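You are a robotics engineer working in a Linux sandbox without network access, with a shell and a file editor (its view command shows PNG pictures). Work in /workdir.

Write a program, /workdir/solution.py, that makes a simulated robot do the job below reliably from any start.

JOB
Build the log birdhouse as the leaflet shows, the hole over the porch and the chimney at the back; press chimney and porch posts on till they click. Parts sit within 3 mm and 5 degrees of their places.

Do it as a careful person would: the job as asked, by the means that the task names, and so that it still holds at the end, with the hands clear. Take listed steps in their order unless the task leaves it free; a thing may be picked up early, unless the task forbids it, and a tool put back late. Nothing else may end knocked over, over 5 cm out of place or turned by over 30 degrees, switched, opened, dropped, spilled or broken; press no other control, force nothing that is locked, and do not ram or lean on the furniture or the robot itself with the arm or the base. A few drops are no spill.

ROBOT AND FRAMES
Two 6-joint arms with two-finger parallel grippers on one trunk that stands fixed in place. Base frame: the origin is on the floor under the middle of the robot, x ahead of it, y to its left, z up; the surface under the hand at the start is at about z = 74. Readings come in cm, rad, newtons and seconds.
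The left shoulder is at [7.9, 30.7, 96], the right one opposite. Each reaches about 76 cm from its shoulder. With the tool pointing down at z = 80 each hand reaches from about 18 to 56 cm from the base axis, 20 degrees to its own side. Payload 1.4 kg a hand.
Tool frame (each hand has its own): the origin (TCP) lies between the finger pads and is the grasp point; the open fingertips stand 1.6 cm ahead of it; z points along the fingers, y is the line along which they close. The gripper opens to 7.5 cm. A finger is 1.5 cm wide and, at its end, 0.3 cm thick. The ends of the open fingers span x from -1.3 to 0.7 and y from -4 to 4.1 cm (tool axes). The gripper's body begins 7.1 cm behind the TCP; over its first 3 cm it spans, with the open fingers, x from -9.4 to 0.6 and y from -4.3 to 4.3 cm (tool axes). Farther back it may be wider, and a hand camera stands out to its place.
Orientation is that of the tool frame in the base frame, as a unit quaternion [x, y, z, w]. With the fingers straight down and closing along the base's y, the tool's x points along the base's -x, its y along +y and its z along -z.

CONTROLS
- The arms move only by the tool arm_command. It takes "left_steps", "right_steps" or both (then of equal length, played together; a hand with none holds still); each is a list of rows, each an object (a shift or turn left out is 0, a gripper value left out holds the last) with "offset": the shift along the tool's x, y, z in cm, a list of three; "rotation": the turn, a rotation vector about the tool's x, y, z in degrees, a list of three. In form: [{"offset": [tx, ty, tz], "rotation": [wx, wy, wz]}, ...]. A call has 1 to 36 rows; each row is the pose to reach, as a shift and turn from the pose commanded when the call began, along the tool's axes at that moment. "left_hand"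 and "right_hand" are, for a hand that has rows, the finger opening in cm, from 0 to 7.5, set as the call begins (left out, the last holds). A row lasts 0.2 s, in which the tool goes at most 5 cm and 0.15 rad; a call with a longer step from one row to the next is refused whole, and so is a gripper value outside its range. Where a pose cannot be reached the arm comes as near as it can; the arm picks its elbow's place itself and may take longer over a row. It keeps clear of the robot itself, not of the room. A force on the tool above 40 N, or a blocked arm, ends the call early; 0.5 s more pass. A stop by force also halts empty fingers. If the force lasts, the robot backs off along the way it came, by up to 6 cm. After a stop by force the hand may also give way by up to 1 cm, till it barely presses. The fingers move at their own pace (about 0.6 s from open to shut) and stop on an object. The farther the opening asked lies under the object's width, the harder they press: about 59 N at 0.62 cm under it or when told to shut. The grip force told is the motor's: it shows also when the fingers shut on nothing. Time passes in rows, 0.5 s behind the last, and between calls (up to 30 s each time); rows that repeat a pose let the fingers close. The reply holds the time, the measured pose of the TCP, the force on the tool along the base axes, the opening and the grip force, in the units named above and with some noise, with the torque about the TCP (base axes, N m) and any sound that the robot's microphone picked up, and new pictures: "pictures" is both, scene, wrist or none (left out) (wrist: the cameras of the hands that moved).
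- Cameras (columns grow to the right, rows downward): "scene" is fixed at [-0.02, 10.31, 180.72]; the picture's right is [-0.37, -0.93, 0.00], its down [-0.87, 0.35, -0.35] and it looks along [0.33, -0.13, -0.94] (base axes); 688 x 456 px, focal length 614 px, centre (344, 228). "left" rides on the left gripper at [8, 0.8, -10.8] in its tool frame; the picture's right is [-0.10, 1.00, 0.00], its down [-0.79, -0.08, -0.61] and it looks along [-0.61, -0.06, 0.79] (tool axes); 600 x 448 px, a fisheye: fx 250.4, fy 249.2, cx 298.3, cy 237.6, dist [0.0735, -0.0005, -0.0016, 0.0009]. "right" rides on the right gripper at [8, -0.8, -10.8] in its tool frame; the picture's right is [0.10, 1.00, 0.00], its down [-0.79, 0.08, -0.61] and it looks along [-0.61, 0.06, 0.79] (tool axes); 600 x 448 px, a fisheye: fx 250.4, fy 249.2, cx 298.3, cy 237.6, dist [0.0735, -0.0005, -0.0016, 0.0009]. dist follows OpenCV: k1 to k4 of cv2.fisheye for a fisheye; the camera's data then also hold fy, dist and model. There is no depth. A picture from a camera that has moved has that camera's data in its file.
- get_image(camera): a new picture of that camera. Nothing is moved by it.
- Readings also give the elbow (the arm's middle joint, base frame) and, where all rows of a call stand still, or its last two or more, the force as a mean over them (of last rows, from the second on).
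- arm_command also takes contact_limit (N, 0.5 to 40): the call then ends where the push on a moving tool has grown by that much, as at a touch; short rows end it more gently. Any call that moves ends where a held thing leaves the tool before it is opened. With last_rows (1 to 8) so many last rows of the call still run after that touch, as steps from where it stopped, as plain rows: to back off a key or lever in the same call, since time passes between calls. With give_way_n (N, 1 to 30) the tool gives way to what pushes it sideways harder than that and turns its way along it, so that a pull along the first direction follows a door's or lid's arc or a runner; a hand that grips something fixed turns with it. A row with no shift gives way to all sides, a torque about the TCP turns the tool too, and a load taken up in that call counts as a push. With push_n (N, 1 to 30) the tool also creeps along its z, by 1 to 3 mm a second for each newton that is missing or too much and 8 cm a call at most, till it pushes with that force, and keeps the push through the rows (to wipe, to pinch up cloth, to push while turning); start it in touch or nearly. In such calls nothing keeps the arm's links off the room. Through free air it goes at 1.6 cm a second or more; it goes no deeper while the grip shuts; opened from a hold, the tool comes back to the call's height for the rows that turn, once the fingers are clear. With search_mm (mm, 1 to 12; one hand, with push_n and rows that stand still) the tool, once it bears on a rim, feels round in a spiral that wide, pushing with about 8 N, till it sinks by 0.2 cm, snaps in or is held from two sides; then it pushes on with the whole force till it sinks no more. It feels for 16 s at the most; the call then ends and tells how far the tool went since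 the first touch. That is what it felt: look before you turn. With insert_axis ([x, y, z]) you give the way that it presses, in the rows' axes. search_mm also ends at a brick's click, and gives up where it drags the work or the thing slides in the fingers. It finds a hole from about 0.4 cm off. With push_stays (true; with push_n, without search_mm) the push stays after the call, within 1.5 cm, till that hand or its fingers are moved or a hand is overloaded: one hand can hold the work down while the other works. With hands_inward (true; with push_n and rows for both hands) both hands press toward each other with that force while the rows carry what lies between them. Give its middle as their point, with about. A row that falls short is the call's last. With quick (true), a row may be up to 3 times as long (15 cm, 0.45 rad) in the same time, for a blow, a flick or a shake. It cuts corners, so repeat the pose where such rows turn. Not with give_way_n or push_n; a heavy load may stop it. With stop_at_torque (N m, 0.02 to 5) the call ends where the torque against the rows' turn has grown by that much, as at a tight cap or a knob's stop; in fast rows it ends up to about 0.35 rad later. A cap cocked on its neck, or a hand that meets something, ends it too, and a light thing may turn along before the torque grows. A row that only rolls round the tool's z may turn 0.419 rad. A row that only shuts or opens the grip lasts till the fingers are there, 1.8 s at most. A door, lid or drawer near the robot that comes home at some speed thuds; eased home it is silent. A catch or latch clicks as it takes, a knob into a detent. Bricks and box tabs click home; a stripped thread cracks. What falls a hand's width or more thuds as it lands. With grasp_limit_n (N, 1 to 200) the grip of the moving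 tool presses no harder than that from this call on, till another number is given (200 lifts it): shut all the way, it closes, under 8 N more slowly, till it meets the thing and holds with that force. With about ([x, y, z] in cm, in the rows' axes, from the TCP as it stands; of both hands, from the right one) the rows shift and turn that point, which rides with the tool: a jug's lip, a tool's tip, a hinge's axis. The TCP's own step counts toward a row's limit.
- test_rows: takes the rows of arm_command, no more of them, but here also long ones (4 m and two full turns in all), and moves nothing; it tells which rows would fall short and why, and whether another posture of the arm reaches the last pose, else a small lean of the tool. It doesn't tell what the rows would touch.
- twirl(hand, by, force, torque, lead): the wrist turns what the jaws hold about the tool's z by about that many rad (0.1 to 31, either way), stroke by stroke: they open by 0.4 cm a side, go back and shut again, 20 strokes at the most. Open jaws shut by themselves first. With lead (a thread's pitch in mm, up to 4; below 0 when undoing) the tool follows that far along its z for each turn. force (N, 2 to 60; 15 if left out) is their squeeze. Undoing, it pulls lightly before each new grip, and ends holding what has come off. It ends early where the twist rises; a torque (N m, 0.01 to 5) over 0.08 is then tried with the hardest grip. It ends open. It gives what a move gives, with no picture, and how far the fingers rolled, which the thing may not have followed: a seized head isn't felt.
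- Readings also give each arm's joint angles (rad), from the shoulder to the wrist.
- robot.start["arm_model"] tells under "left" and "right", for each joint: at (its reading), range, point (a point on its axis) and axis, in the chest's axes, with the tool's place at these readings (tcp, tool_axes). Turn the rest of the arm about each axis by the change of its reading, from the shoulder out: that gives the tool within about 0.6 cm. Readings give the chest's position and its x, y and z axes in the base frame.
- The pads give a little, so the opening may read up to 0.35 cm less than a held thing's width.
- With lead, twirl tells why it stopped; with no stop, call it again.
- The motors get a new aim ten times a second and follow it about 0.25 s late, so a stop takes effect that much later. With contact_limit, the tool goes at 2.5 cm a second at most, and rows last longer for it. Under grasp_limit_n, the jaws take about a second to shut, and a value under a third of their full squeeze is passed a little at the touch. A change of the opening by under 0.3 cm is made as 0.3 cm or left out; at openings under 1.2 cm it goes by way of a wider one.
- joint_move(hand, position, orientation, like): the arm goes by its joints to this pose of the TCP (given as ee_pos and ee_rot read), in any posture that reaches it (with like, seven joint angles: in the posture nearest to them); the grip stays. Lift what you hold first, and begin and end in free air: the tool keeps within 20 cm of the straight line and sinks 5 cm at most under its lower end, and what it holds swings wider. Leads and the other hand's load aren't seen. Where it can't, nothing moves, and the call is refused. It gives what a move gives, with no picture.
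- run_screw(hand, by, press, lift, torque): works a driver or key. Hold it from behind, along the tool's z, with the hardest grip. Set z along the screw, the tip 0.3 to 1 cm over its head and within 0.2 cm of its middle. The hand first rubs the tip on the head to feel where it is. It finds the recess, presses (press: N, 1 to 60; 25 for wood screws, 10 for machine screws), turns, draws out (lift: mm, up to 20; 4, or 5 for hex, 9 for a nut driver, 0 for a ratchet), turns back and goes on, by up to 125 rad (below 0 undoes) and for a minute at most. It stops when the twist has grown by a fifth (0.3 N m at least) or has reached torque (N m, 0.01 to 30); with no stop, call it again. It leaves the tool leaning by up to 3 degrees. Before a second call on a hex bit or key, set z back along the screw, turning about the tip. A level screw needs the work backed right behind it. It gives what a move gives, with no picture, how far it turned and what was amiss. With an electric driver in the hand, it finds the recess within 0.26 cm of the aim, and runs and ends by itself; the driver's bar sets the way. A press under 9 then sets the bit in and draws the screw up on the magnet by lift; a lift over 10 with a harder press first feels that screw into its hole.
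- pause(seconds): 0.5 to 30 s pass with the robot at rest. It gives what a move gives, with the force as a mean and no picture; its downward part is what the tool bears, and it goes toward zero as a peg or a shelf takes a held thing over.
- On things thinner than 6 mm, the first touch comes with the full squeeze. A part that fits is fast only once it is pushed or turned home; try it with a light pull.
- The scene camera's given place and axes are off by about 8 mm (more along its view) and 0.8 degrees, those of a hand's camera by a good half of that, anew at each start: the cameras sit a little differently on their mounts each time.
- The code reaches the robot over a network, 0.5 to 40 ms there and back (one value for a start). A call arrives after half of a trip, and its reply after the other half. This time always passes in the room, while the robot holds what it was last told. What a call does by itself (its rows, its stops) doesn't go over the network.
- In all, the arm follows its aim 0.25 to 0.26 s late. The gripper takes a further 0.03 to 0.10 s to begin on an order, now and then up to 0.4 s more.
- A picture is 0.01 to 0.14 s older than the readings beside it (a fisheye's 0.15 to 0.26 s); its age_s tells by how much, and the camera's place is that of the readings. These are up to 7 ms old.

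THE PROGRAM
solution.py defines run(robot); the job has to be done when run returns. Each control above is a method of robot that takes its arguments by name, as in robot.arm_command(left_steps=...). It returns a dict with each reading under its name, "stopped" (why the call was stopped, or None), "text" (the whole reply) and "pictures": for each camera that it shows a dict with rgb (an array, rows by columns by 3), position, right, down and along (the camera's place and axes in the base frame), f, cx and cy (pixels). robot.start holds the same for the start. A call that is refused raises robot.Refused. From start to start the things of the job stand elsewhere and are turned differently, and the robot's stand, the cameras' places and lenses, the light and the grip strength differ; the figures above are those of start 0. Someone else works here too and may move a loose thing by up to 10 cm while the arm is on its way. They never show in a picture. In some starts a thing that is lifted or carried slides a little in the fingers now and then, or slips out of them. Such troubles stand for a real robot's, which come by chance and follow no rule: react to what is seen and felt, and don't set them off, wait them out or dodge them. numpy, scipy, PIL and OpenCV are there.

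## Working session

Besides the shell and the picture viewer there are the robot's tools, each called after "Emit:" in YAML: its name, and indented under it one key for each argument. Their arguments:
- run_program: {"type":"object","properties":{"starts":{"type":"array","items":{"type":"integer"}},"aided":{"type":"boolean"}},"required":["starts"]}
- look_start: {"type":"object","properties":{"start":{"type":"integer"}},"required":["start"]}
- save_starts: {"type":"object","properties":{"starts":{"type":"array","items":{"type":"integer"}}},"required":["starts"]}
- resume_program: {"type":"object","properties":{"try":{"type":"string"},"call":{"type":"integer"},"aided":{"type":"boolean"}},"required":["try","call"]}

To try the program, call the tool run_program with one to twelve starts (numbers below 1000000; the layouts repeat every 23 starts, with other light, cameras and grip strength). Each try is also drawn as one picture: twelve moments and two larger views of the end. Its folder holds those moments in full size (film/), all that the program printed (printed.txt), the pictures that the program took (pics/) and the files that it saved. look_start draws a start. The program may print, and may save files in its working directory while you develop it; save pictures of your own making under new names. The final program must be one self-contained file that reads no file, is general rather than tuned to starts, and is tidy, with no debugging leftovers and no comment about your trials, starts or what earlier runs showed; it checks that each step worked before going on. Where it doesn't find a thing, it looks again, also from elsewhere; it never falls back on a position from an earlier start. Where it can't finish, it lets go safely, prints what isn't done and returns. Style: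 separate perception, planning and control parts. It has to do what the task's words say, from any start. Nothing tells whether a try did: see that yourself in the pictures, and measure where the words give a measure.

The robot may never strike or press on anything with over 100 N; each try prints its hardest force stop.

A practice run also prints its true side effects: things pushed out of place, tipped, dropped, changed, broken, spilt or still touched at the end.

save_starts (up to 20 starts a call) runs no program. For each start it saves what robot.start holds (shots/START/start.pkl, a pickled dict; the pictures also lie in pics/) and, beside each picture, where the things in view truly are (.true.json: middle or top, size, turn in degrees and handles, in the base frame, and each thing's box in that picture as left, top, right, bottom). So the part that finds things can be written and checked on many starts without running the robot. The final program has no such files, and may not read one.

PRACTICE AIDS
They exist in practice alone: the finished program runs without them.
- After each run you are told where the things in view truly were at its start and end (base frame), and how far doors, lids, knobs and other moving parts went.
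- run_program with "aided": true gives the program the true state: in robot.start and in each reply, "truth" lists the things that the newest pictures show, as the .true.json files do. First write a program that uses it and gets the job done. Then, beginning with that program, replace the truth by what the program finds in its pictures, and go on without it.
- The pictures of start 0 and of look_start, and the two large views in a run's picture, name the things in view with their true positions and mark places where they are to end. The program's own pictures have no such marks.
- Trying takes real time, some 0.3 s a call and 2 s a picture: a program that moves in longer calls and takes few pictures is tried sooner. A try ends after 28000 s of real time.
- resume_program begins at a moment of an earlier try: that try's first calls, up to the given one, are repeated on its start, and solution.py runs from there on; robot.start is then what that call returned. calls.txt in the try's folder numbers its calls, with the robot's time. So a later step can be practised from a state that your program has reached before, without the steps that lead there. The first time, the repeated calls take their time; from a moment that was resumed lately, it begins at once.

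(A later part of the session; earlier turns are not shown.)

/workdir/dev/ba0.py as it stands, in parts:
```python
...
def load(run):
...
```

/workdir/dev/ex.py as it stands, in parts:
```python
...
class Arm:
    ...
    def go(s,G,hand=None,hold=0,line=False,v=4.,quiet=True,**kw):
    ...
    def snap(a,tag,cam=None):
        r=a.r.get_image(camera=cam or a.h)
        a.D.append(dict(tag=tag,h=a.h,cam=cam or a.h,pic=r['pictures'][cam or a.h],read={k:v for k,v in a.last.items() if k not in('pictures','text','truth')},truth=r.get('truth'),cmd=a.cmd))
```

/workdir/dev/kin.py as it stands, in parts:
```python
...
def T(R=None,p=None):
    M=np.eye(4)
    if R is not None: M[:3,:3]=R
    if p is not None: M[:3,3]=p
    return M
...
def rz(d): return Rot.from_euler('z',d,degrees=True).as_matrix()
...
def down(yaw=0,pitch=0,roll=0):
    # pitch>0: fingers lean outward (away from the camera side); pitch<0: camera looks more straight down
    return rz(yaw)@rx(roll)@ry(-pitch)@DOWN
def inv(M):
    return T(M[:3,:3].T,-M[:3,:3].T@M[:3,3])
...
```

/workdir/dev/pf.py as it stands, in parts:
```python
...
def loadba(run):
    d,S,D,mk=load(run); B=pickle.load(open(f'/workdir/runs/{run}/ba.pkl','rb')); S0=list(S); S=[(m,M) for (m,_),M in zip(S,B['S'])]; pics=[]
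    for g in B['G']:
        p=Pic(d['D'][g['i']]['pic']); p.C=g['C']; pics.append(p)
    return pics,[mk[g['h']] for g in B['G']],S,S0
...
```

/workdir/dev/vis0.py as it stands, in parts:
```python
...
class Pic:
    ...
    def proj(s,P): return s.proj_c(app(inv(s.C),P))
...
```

View /tmp/m1.png

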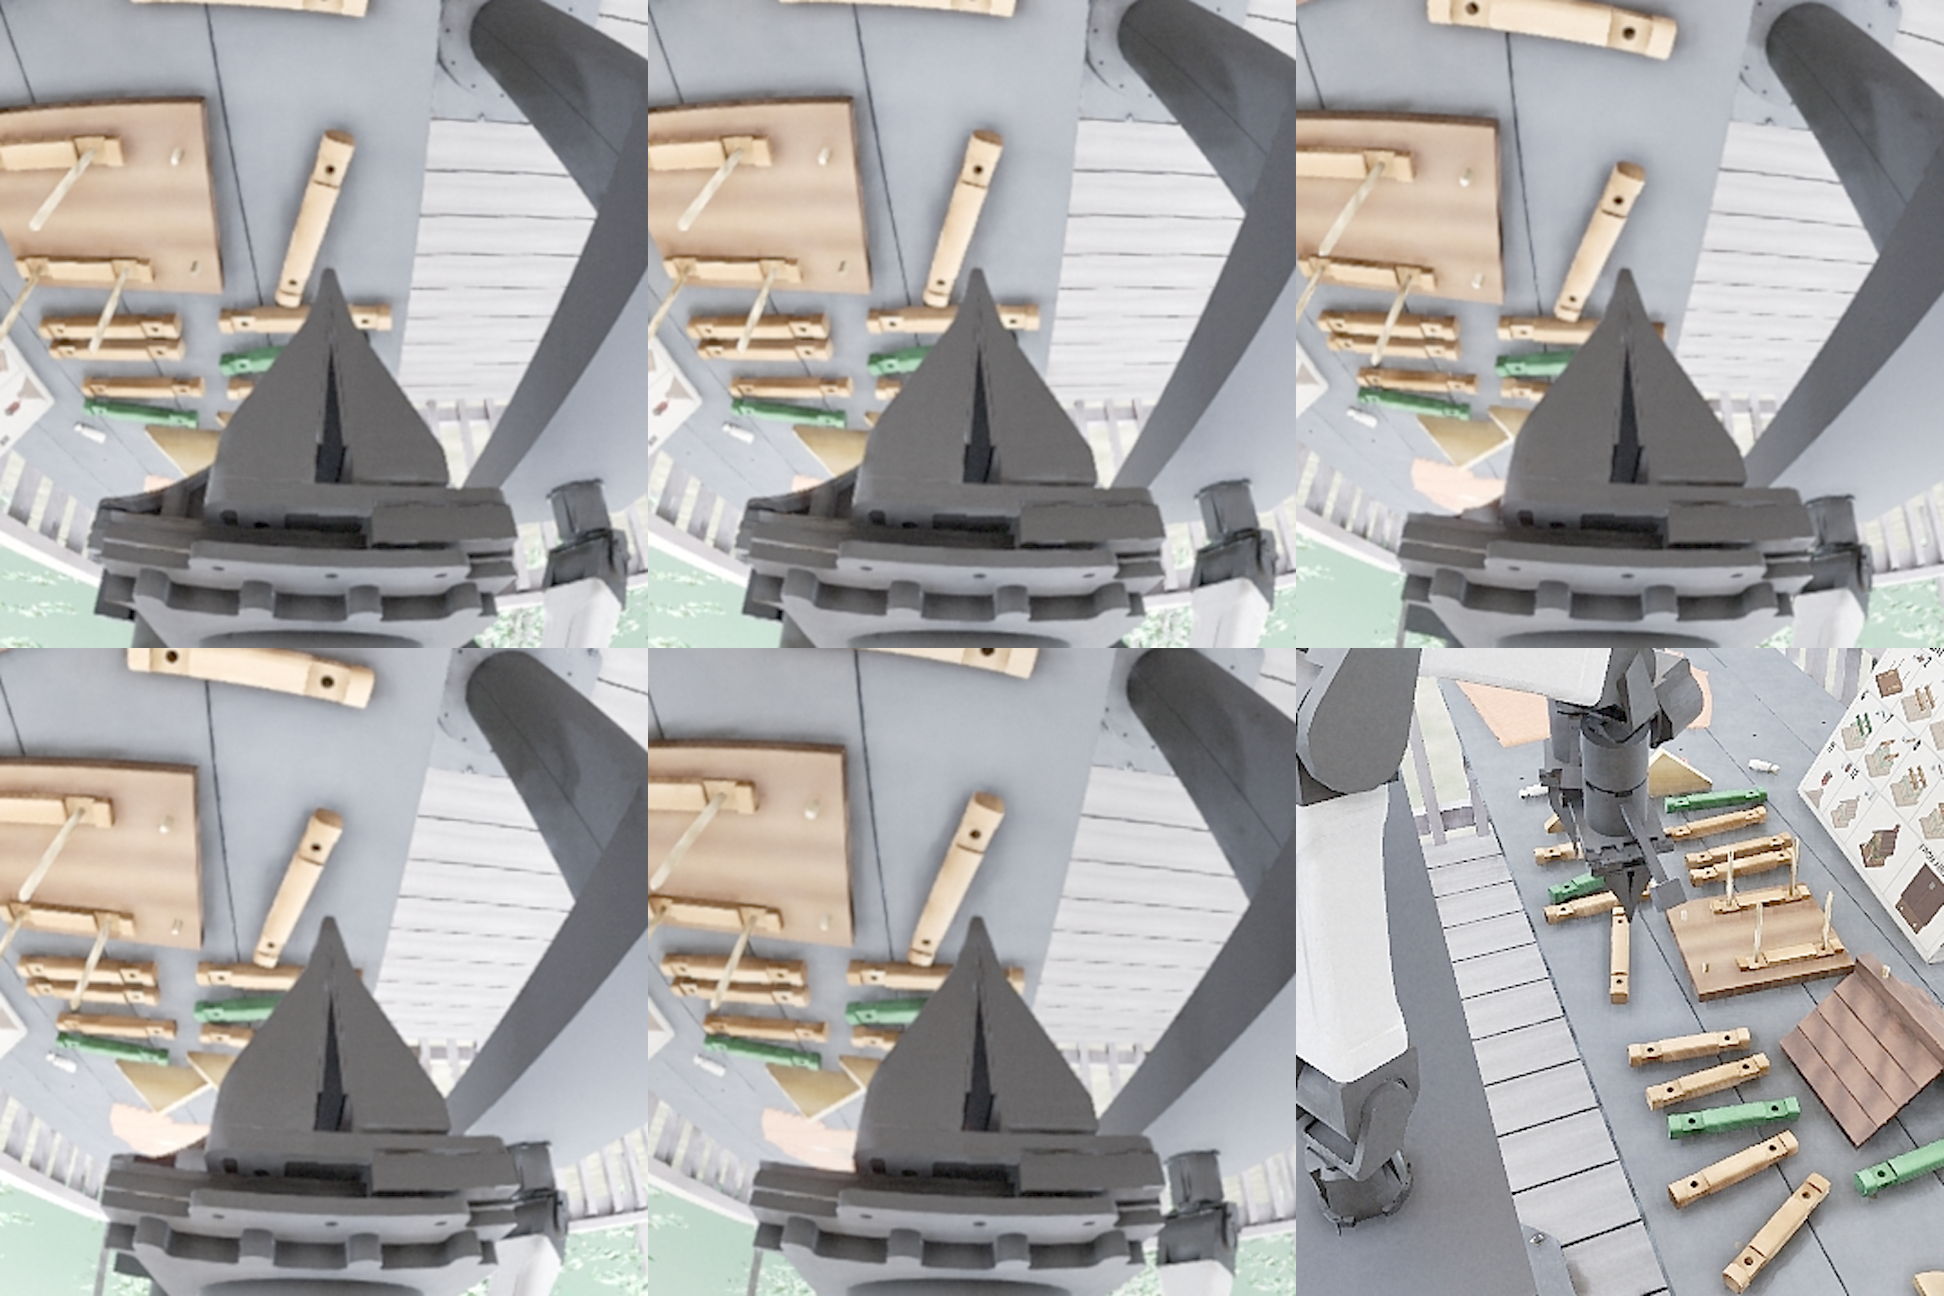

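```bash
cd /workdir; cat > dev/crop.py <<'E'
from pf import *
def virt(p,P,half,n=380):
    eye=p.C[:3,3]; z=P-eye; d=np.linalg.norm(z); z=z/d; x=np.cross(z,[0,0,1]); x/=np.linalg.norm(x); y=np.cross(z,x)
    g=(np.arange(n)+.5)/n*2*half-half; W=P+g[None,:,None]*x+g[:,None,None]*y; uv=p.proj(W).astype(np.float32)
    return cv2.remap(p.rgb[...,::-1],uv[...,0],uv[...,1],cv2.INTER_CUBIC),W
def best(pics,masks,P,k,r=3):
    L=[]
    for i,(p,m) in enumerate(zip(pics,masks)):
        uv=p.proj(P+np.array([[0,0,0],[r,0,0],[-r,0,0],[0,r,0],[0,-r,0]]))
        if (uv>10).all() and (uv<[590,440]).all() and (np.linalg.norm(uv-p.c,axis=1)<290).all() and not m[uv[:,1].astype(int),uv[:,0].astype(int)].any(): L.append((np.linalg.norm(P-p.C[:3,3]),i))
    return [i for _,i in sorted(L)[:k]]
if __name__=='__main__':
    rows=[]
    for run,P in(('005_start1',[55,-23,79]),('005_start12',[50,-27,79]),('005_start14',[51,-25,79])):
        pics,masks,S,S0=loadba(run); P=np.array(P,float); I=best(pics,masks,P,5,5); print(I)
        rows.append(np.hstack(([virt(pics[i],P,15)[0] for i in I]+[np.zeros((380,380,3),np.uint8)]*5)[:5]))
    cv2.imwrite('/tmp/m1.png',np.vstack(rows))
E
python3 dev/crop.py
```

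```text
[50, 28, 45, 46, 47]
[14, 20, 2, 23, 12]
[24, 30, 23, 39, 22]
```

View /tmp/m1.png

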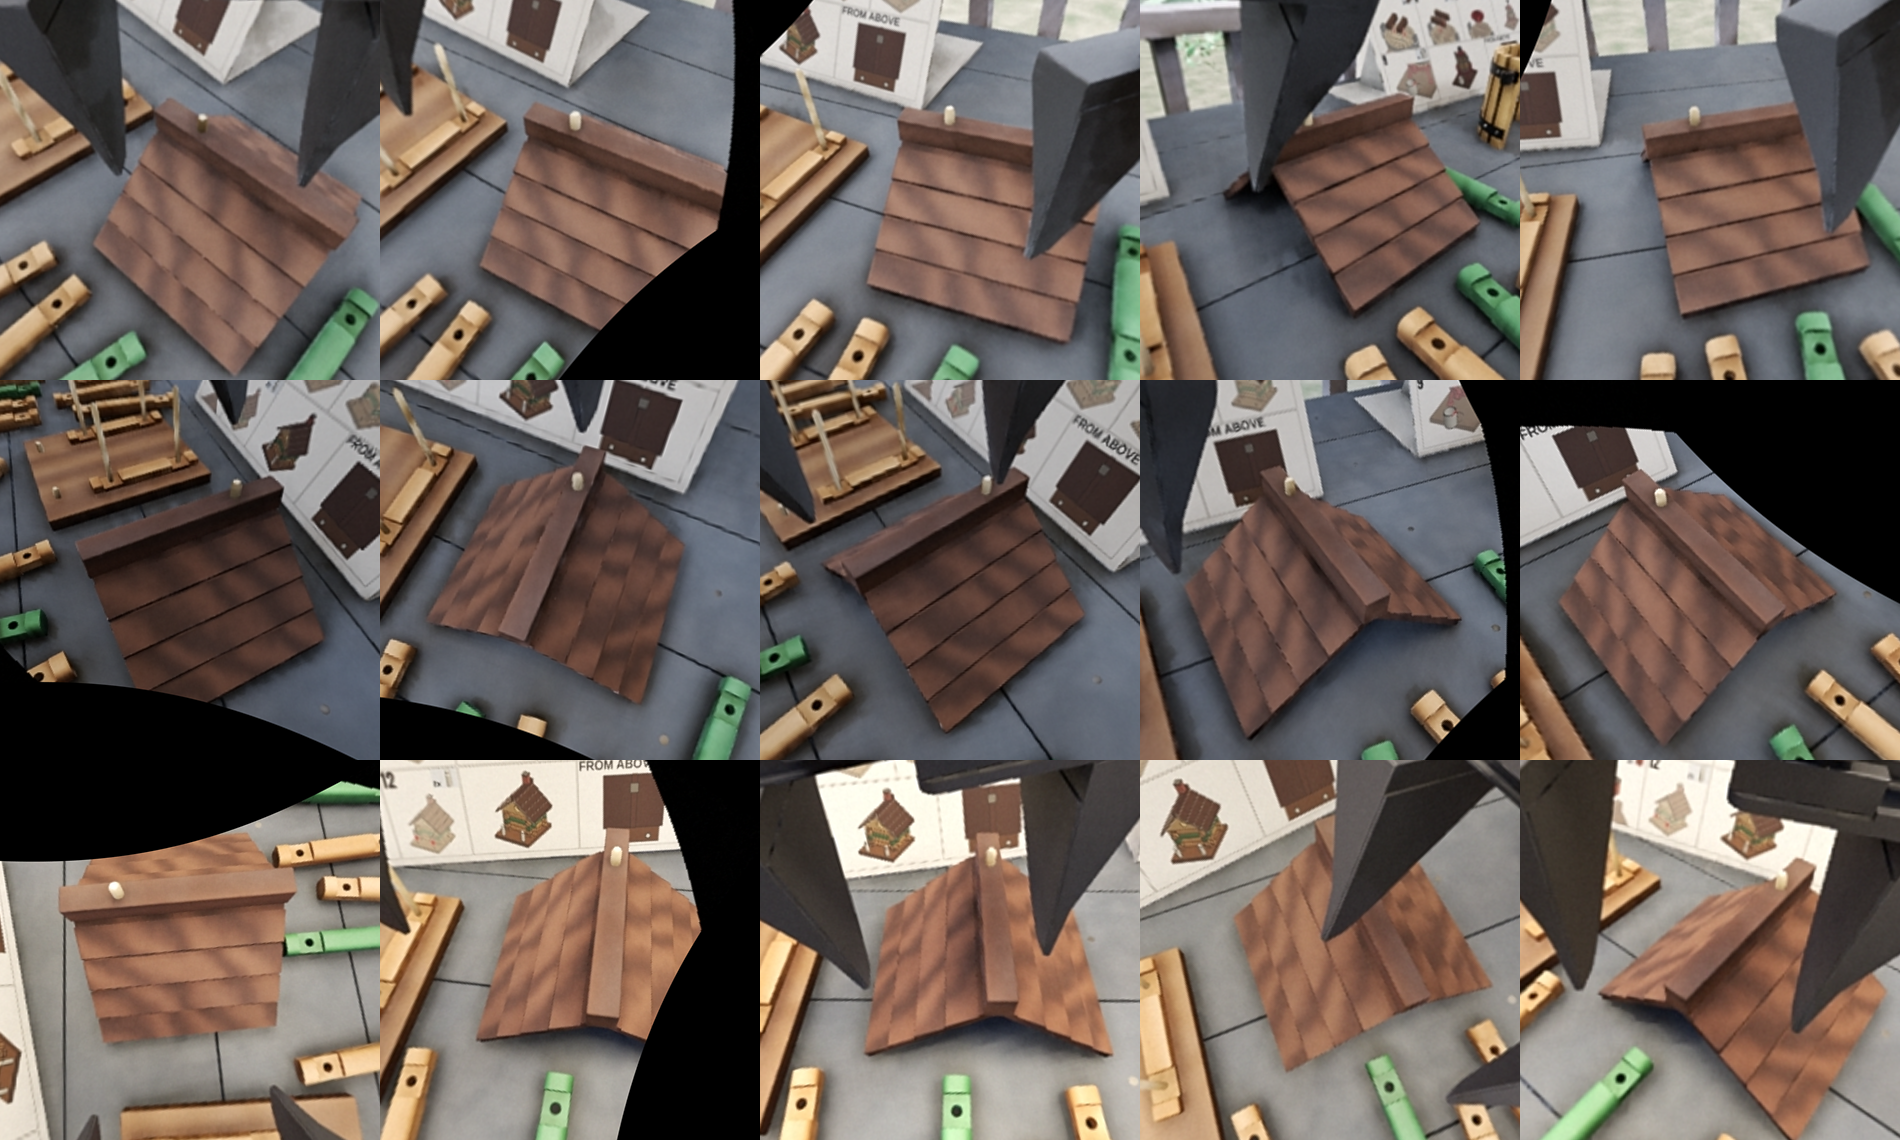

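```bash
cd /workdir; cat > /tmp/a.py <<'E'
import sys; sys.path.insert(0,'/workdir/dev')
from crop import *
pics,masks,S,S0=loadba('005_start12'); P=np.array([50,-27,79.])
def tri(obs):
    A=np.zeros((3,3));b=np.zeros(3)
    for i,(u,v) in obs:
        W=virt(pics[i],P,15)[1][v%380,u%380]; e=pics[i].C[:3,3]; d=(W-e)/np.linalg.norm(W-e); M=np.eye(3)-np.outer(d,d); A+=M;b+=M@e
    return np.linalg.solve(A,b)
pts={n:tri([(20,a),(23,b)]) for n,a,b in(('nl',(429,625),(1247,740)),('nr',(641,704),(1461,621)),('rnl',(500,632),(1366,609)),('rnr',(527,641),(1388,596)),('rfl',(585,447),(1261,471)),('rfr',(606,449),(1278,466)),('peg',(577,476),(1289,481)))}
c=(pts['rnl']+pts['rnr']+pts['rfl']+pts['rfr'])/4; d=pts['rfl']+pts['rfr']-pts['rnl']-pts['rnr']; yaw=np.degrees(np.arctan2(d[1],d[0]))-90; c[2]=74; print(c,yaw)
for n,p in pts.items(): print(n,app(inv(T(rz(yaw),c)),p))
E
python3 /tmp/a.py
cat > solution.py <<'E'
import sys,os
sys.path.insert(0,'/workdir/dev')
from ex import *
def run(robot):
    L,R=Arm(robot,'left'),Arm(robot,'right')
    R.go(T(down(0,0),[44,-8,88]),hand=7.5)
    L.go(T(down(-50,30),[26,14,95]),hand=2.0,hold=3)
    for roll in(0,90,-70):
        L.go(T(down(-70,55)@rz(roll),[30,-1,90]),hold=3); R.go(R.cmd); R.snap('o'); R.snap('s','scene')
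    pickle.dump(dict(start=robot.start,D=R.D),open('data.pkl','wb'))
E
```

```text
[ 50.32 -26.04  74.  ] -83.47437310973629
nl [-9.54 -7.61  0.3 ]
nr [ 9.66 -7.53  0.47]
rnl [-0.85 -7.65  9.57]
rnr [ 0.85 -7.52  9.5 ]
rfl [-0.78  7.38 10.05]
rfr [0.78 7.79 9.86]
peg [-0.08  3.7  11.15]
```

Emit:
run_program:
  starts: [1]
  aided: true

```text
start 1: the program ran to its end; ended at 18 s after 15 calls; force stops 0; side effects: none; picture: runs/007_start1/film.png
truly, at the start (base frame, cm): birdhouse floor middle [52.0, -2.3, 79.4], turned -96.0 degrees; long plain log middle [35.5, 0.8, 75.0], turned -108.0 degrees; long plain log middle [56.8, 11.8, 75.0], turned 0.0 degrees; short plain log middle [37.8, -16.3, 75.0], turned -10.0 degrees; short plain log middle [38.0, -21.5, 75.0], turned 0.0 degrees; long plain log middle [36.7, 11.1, 75.0], turned 1.0 degrees; long plain log middle [57.5, 15.5, 75.0], turned 0.0 degrees; short green log middle [38.5, -26.7, 75.0], turned -11.0 degrees; short green log middle [52.8, -37.9, 75.0], turned 2.0 degrees; long green log middle [38.2, 16.6, 75.0], turned 12.0 degrees; long green log middle [59.7, 29.3, 75.0], turned -8.0 degrees; short plain log middle [36.3, -32.2, 75.0], turned 7.0 degrees; short plain log middle [37.4, -39.5, 75.0], turned 28.0 degrees; long plain log middle [38.4, 23.7, 75.0], turned -6.0 degrees; long plain log middle [57.1, 22.8, 75.0], turned 1.0 degrees; gable with a hole middle [41.7, 31.2, 77.7], turned -4.0 degrees
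truly, at the end (base frame, cm): birdhouse floor middle [52.0, -2.3, 79.4], turned -96.0 degrees; long plain log middle [35.5, 0.8, 75.0], turned -108.0 degrees; long plain log middle [56.8, 11.8, 75.0], turned 0.0 degrees; short plain log middle [37.8, -16.3, 75.0], turned -10.0 degrees; short plain log middle [38.0, -21.5, 75.0], turned 0.0 degrees; long plain log middle [36.7, 11.1, 75.0], turned 1.0 degrees; long plain log middle [57.5, 15.5, 75.0], turned 0.0 degrees; short green log middle [38.5, -26.7, 75.0], turned -11.0 degrees; short green log middle [52.8, -37.9, 75.0], turned 2.0 degrees; long green log middle [38.2, 16.6, 75.0], turned 12.0 degrees; long green log middle [59.7, 29.3, 75.0], turned -8.0 degrees; short plain log middle [36.3, -32.2, 75.0], turned 7.0 degrees; short plain log middle [37.4, -39.5, 75.0], turned 28.0 degrees; long plain log middle [38.4, 23.7, 75.0], turned -6.0 degrees; long plain log middle [57.1, 22.8, 75.0], turned 1.0 degrees; gable with a hole middle [41.7, 31.2, 77.7], turned -4.0 degrees
```

```bash
cd /workdir; python3 - <<'E'
import pickle,cv2,numpy as np
d=pickle.load(open('runs/007_start1/data.pkl','rb'))['D']
a=[x['pic']['rgb'][...,::-1][:448,:600] for x in d if x['tag']=='o']
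g=lambda i:(255*(i/255.)**.55).astype(np.uint8)
a=[cv2.resize(i[0:300,250:600],None,fx=1.9,fy=1.9,interpolation=cv2.INTER_CUBIC) for i in a]
cv2.imwrite('/tmp/m1.png',g(np.hstack(a[:3])))
E
```

```text
(no output)
```

View /tmp/m1.png

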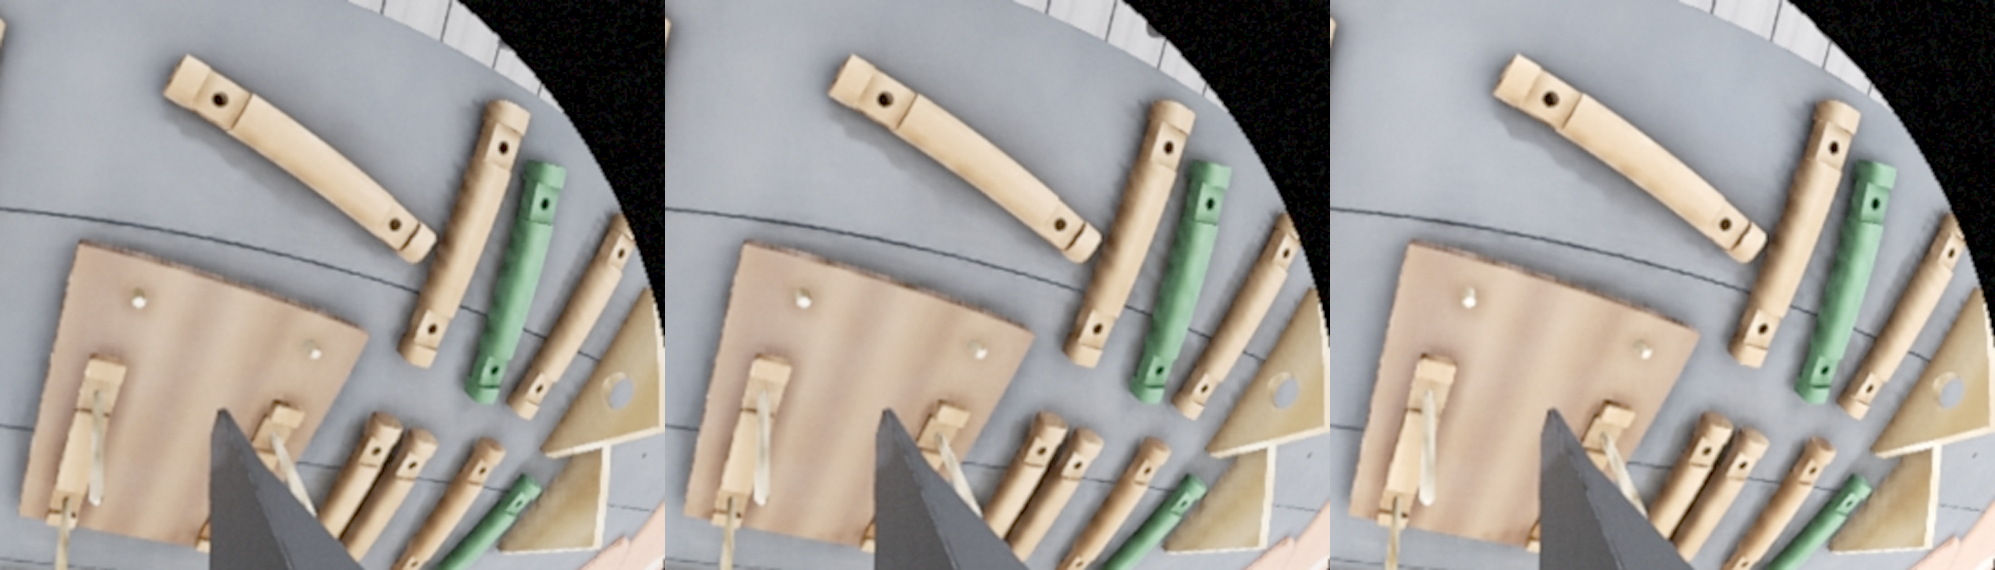

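```bash
cd /workdir; sed -i 's/\[30,-1,90\]/[42,0.5,88.5]/; s/\[44,-8,88\]/[45,-9,89]/; s/down(-70,55)/down(-55,55)/' solution.py
```

```text
(no output)
```

Emit:
run_program:
  starts: [1]
  aided: true

```text
start 1: the program ran to its end; ended at 19 s after 15 calls; force stops 0; side effects: none; picture: runs/008_start1/film.png
truly, at the start (base frame, cm): birdhouse floor middle [52.0, -2.3, 79.4], turned -96.0 degrees; long plain log middle [35.5, 0.8, 75.0], turned -108.0 degrees; long plain log middle [56.8, 11.8, 75.0], turned 0.0 degrees; short plain log middle [37.8, -16.3, 75.0], turned -10.0 degrees; short plain log middle [38.0, -21.5, 75.0], turned 0.0 degrees; long plain log middle [36.7, 11.1, 75.0], turned 1.0 degrees; long plain log middle [57.5, 15.5, 75.0], turned 0.0 degrees; short green log middle [38.5, -26.7, 75.0], turned -11.0 degrees; short green log middle [52.8, -37.9, 75.0], turned 2.0 degrees; long green log middle [38.2, 16.6, 75.0], turned 12.0 degrees; long green log middle [59.7, 29.3, 75.0], turned -8.0 degrees; short plain log middle [36.3, -32.2, 75.0], turned 7.0 degrees; short plain log middle [37.4, -39.5, 75.0], turned 28.0 degrees; long plain log middle [38.4, 23.7, 75.0], turned -6.0 degrees; long plain log middle [57.1, 22.8, 75.0], turned 1.0 degrees; gable with a hole middle [41.7, 31.2, 77.7], turned -4.0 degrees
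truly, at the end (base frame, cm): birdhouse floor middle [52.0, -2.3, 79.4], turned -96.0 degrees; long plain log middle [35.5, 0.8, 75.0], turned -108.0 degrees; long plain log middle [56.8, 11.8, 75.0], turned 0.0 degrees; short plain log middle [37.8, -16.3, 75.0], turned -10.0 degrees; short plain log middle [38.0, -21.5, 75.0], turned 0.0 degrees; long plain log middle [36.7, 11.1, 75.0], turned 1.0 degrees; long plain log middle [57.5, 15.5, 75.0], turned 0.0 degrees; short green log middle [38.5, -26.7, 75.0], turned -11.0 degrees; short green log middle [52.8, -37.9, 75.0], turned 2.0 degrees; long green log middle [38.2, 16.6, 75.0], turned 12.0 degrees; long green log middle [59.7, 29.3, 75.0], turned -8.0 degrees; short plain log middle [36.3, -32.2, 75.0], turned 7.0 degrees; short plain log middle [37.4, -39.5, 75.0], turned 28.0 degrees; long plain log middle [38.4, 23.7, 75.0], turned -6.0 degrees; long plain log middle [57.1, 22.8, 75.0], turned 1.0 degrees; gable with a hole middle [41.7, 31.2, 77.7], turned -4.0 degrees
```

```bash
cd /workdir; python3 - <<'E'
import pickle,cv2,numpy as np
d=pickle.load(open('runs/008_start1/data.pkl','rb'))['D']
a=[x['pic']['rgb'][...,::-1][:448,:600] for x in d if x['tag']=='o']
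g=lambda i:(255*(i/255.)**.55).astype(np.uint8)
a=[cv2.resize(i[40:340,330:600],None,fx=2.4,fy=2.4,interpolation=cv2.INTER_CUBIC) for i in a]
cv2.imwrite('/tmp/m1.png',g(np.hstack(a[:3])))
E
```

```text
(no output)
```

View /tmp/m1.png

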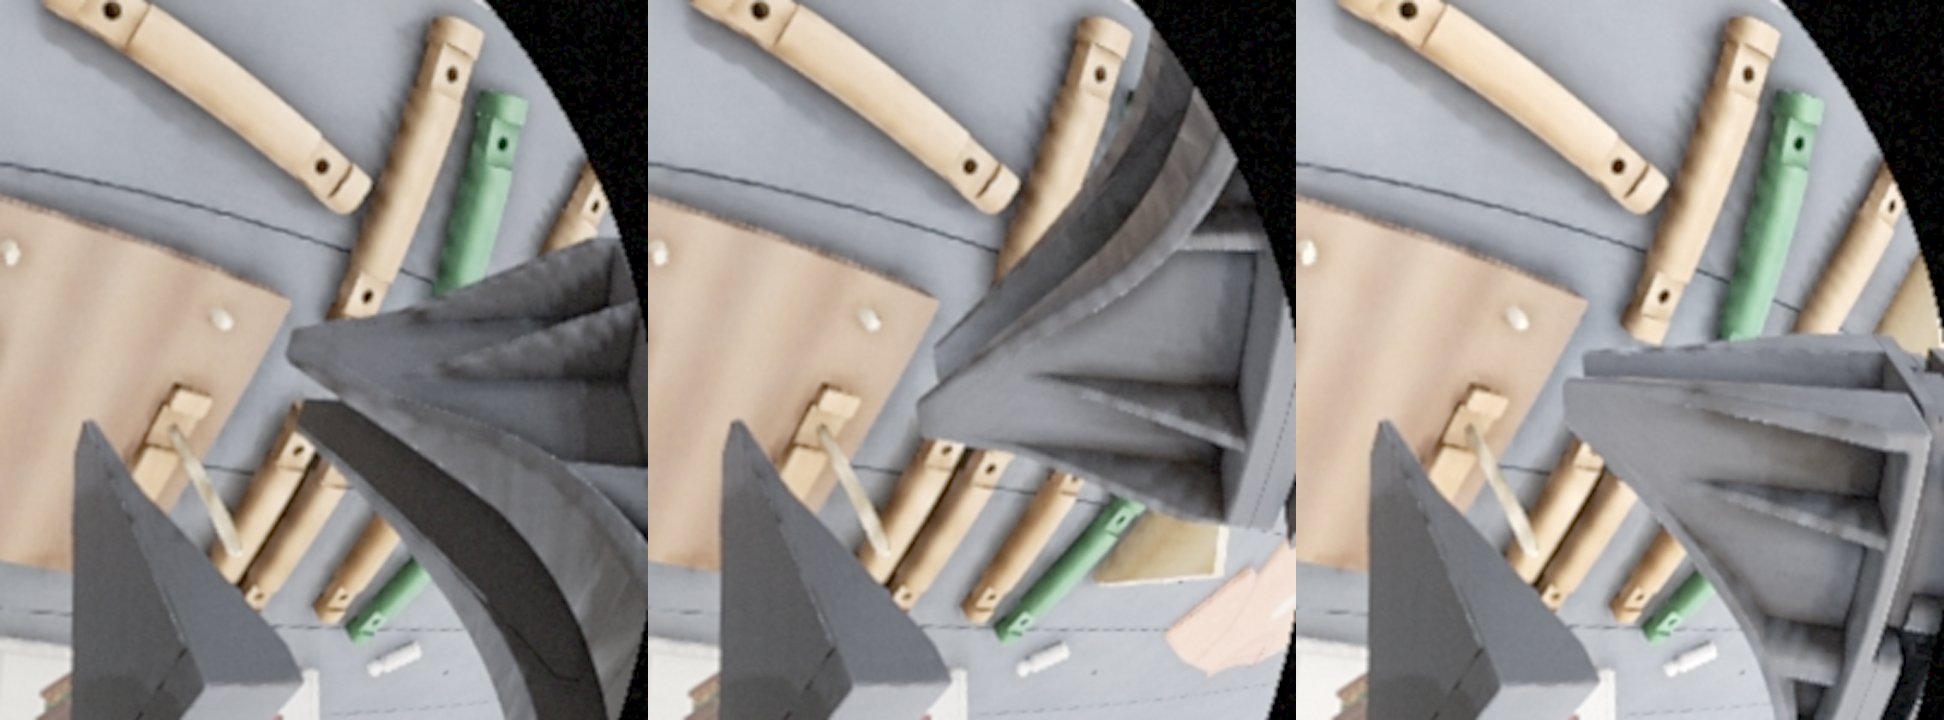

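```bash
cd /workdir; ls; ls dev runs; wc -l dev/*.py; cat dev/kin.py
```

```text
dev
pics
runs
shots
solution.py
start0
dev:
__pycache__
ba0.py
crop.py
ex.py
kfit.py
kfit2.py
kin.py
mod0.py
mont.py
pf.py
vis0.py

runs:
003_start1
004_start0
005_start0
005_start1
005_start12
005_start14
006_start1
007_start1
008_start1
  104 dev/ba0.py
   17 dev/crop.py
   33 dev/ex.py
   28 dev/kfit.py
   38 dev/kfit2.py
   74 dev/kin.py
   49 dev/mod0.py
   13 dev/mont.py
   38 dev/pf.py
  118 dev/vis0.py
  512 total
import numpy as np
from scipy.spatial.transform import Rotation as Rot
def T(R=None,p=None):
    M=np.eye(4)
    if R is not None: M[:3,:3]=R
    if p is not None: M[:3,3]=p
    return M
def rx(d): return Rot.from_euler('x',d,degrees=True).as_matrix()
def ry(d): return Rot.from_euler('y',d,degrees=True).as_matrix()
def rz(d): return Rot.from_euler('z',d,degrees=True).as_matrix()
DOWN=np.diag([-1.,1,-1])
def down(yaw=0,pitch=0,roll=0):
    # pitch>0: fingers lean outward (away from the camera side); pitch<0: camera looks more straight down
    return rz(yaw)@rx(roll)@ry(-pitch)@DOWN
def inv(M):
    return T(M[:3,:3].T,-M[:3,:3].T@M[:3,3])
def pose(r,h):
    return T(Rot.from_quat(r[h+'_ee_rot']).as_matrix(),r[h+'_ee_pos'])
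class Kin:
    def __init__(s,start,h):
        m=start['arm_model'][h]; k=[0,1,3,4,5,6]
        c=np.array(start['chest position'],float)
        s.at=np.array(m['at'])[k]; s.rng=np.array(m['range'])[k]
        s.pt=np.array(m['point'])[k]+c; s.ax=np.array(m['axis'])[k]; s.ax/=np.linalg.norm(s.ax,axis=1)[:,None]
        s.M=T(Rot.from_matrix(np.array(m['tool_axes']).T).as_matrix(),np.array(m['tcp'])+c)
    def fk(s,q,jac=False):
        A=np.eye(4); P=[];W=[]
        for i in range(6):
            P.append(A[:3,:3]@s.pt[i]+A[:3,3]); W.append(A[:3,:3]@s.ax[i])
            R=Rot.from_rotvec(s.ax[i]*(q[i]-s.at[i])).as_matrix()
            A=A@T(R,s.pt[i]-R@s.pt[i])
        E=A@s.M
        if not jac: return E
        P=np.array(P);W=np.array(W)
        return E,np.vstack([np.cross(W,E[:3,3]-P).T,W.T]),P
    def ik(s,G,q=None,n=60):
        q=s.at.copy() if q is None else np.array(q,float)
        for it in range(n):
            E,J,_=s.fk(q,True)
            e=np.r_[G[:3,3]-E[:3,3],20*Rot.from_matrix(G[:3,:3]@E[:3,:3].T).as_rotvec()]
            if np.linalg.norm(e)<0.01: break
            J=J.copy(); J[3:]*=20
            dq=np.linalg.solve(J.T@J+0.5*np.eye(6),J.T@e)
            dq*=min(1,0.4/np.abs(dq).max())
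            q=np.clip(q+dq,s.rng[:,0],s.rng[:,1])
        return q,np.linalg.norm(e)

def rot(axis,a):
    a=np.asarray(a,float); c,s=np.cos(a),np.sin(a); R=np.zeros(a.shape+(3,3)); i,j=(axis+1)%3,(axis+2)%3
    R[...,axis,axis]=1; R[...,i,i]=c; R[...,j,j]=c; R[...,i,j]=-s; R[...,j,i]=s
    return R
class Geo:
    """angles: swing, shoulder elevation, elbow bend, wrist lean, side lean, roll"""
    def __init__(s,start,h):
        m=start['arm_model'][h]; k=[0,1,3,4,5,6]; c=np.array(start['chest position'],float)
        P=np.array(m['point'])[k]+c; A=np.array(m['axis'])[k]; E=T(Rot.from_matrix(np.array(m['tool_axes']).T).as_matrix(),np.array(m['tcp'])+c)
        s.base=np.r_[P[0,:2],P[1,2]]; s.a=np.linalg.norm(P[1,:2]-P[0,:2]); s.l1=np.linalg.norm(P[2]-P[1]); s.l2=np.linalg.norm(P[3]-P[2])
        W=P[4]+A[4]*((P[5]-P[4])@A[4]); s.l3=np.linalg.norm(W-P[3]); s.w=E[:3,:3].T@(W-E[:3,3])
        q,_=s.ik(E); ax=s.chain(q)[2]; sg=np.sign((ax*A).sum(1))
        lim=np.sort(q[:,None]+sg[:,None]*(np.array(m['range'])[k]-np.array(m['at'])[k][:,None]),axis=1); s.lo,s.hi=lim.T
    def ik(s,G):
        R=G[...,:3,:3]; W=G[...,:3,3]+R@s.w-s.base; sw=np.arctan2(W[...,1],W[...,0]); L=rot(2,-sw)@R@DOWN
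        side=np.arcsin(np.clip(-L[...,1,2],-1,1)); lean=np.arctan2(-L[...,0,2],L[...,2,2]); roll=np.arctan2(L[...,1,0],L[...,1,1])
        r=np.hypot(W[...,0],W[...,1])-s.a-s.l3*np.sin(lean); z=W[...,2]+s.l3*np.cos(lean); d=np.hypot(r,z)
        bend=np.arccos(np.clip((d*d-s.l1**2-s.l2**2)/(2*s.l1*s.l2),-1,1))
        el=np.arctan2(z,r)+np.arctan2(s.l2*np.sin(bend),s.l1+s.l2*np.cos(bend))
        return np.stack([sw,el,bend,lean-el+bend,side,roll],-1),s.l1+s.l2-d
    def chain(s,q):
        q=np.asarray(q,float); sw,el,bend,wr,side,roll=np.moveaxis(q,-1,0); Z=rot(2,sw); lean=wr+el-bend
        out=lambda a:np.cos(a)[...,None]*Z[...,0]+np.sin(a)[...,None]*Z[...,2]
        p0=s.base+0*Z[...,0]; p1=p0+s.a*Z[...,0]; p2=p1+s.l1*out(el); p3=p2+s.l2*out(el-bend); W=p3+s.l3*out(lean-np.pi/2)
        A=Z@rot(1,-lean); B=A@rot(0,side); R=B@rot(2,roll)@DOWN
        E=np.zeros(q.shape[:-1]+(4,4)); E[...,:3,:3]=R; E[...,:3,3]=W-R@s.w; E[...,3,3]=1
        return E,np.stack([p0,p1,p2,p3,W,W],-2),np.stack([Z[...,2],-Z[...,1],Z[...,1],-Z[...,1],A[...,0],B[...,2]],-2)
```

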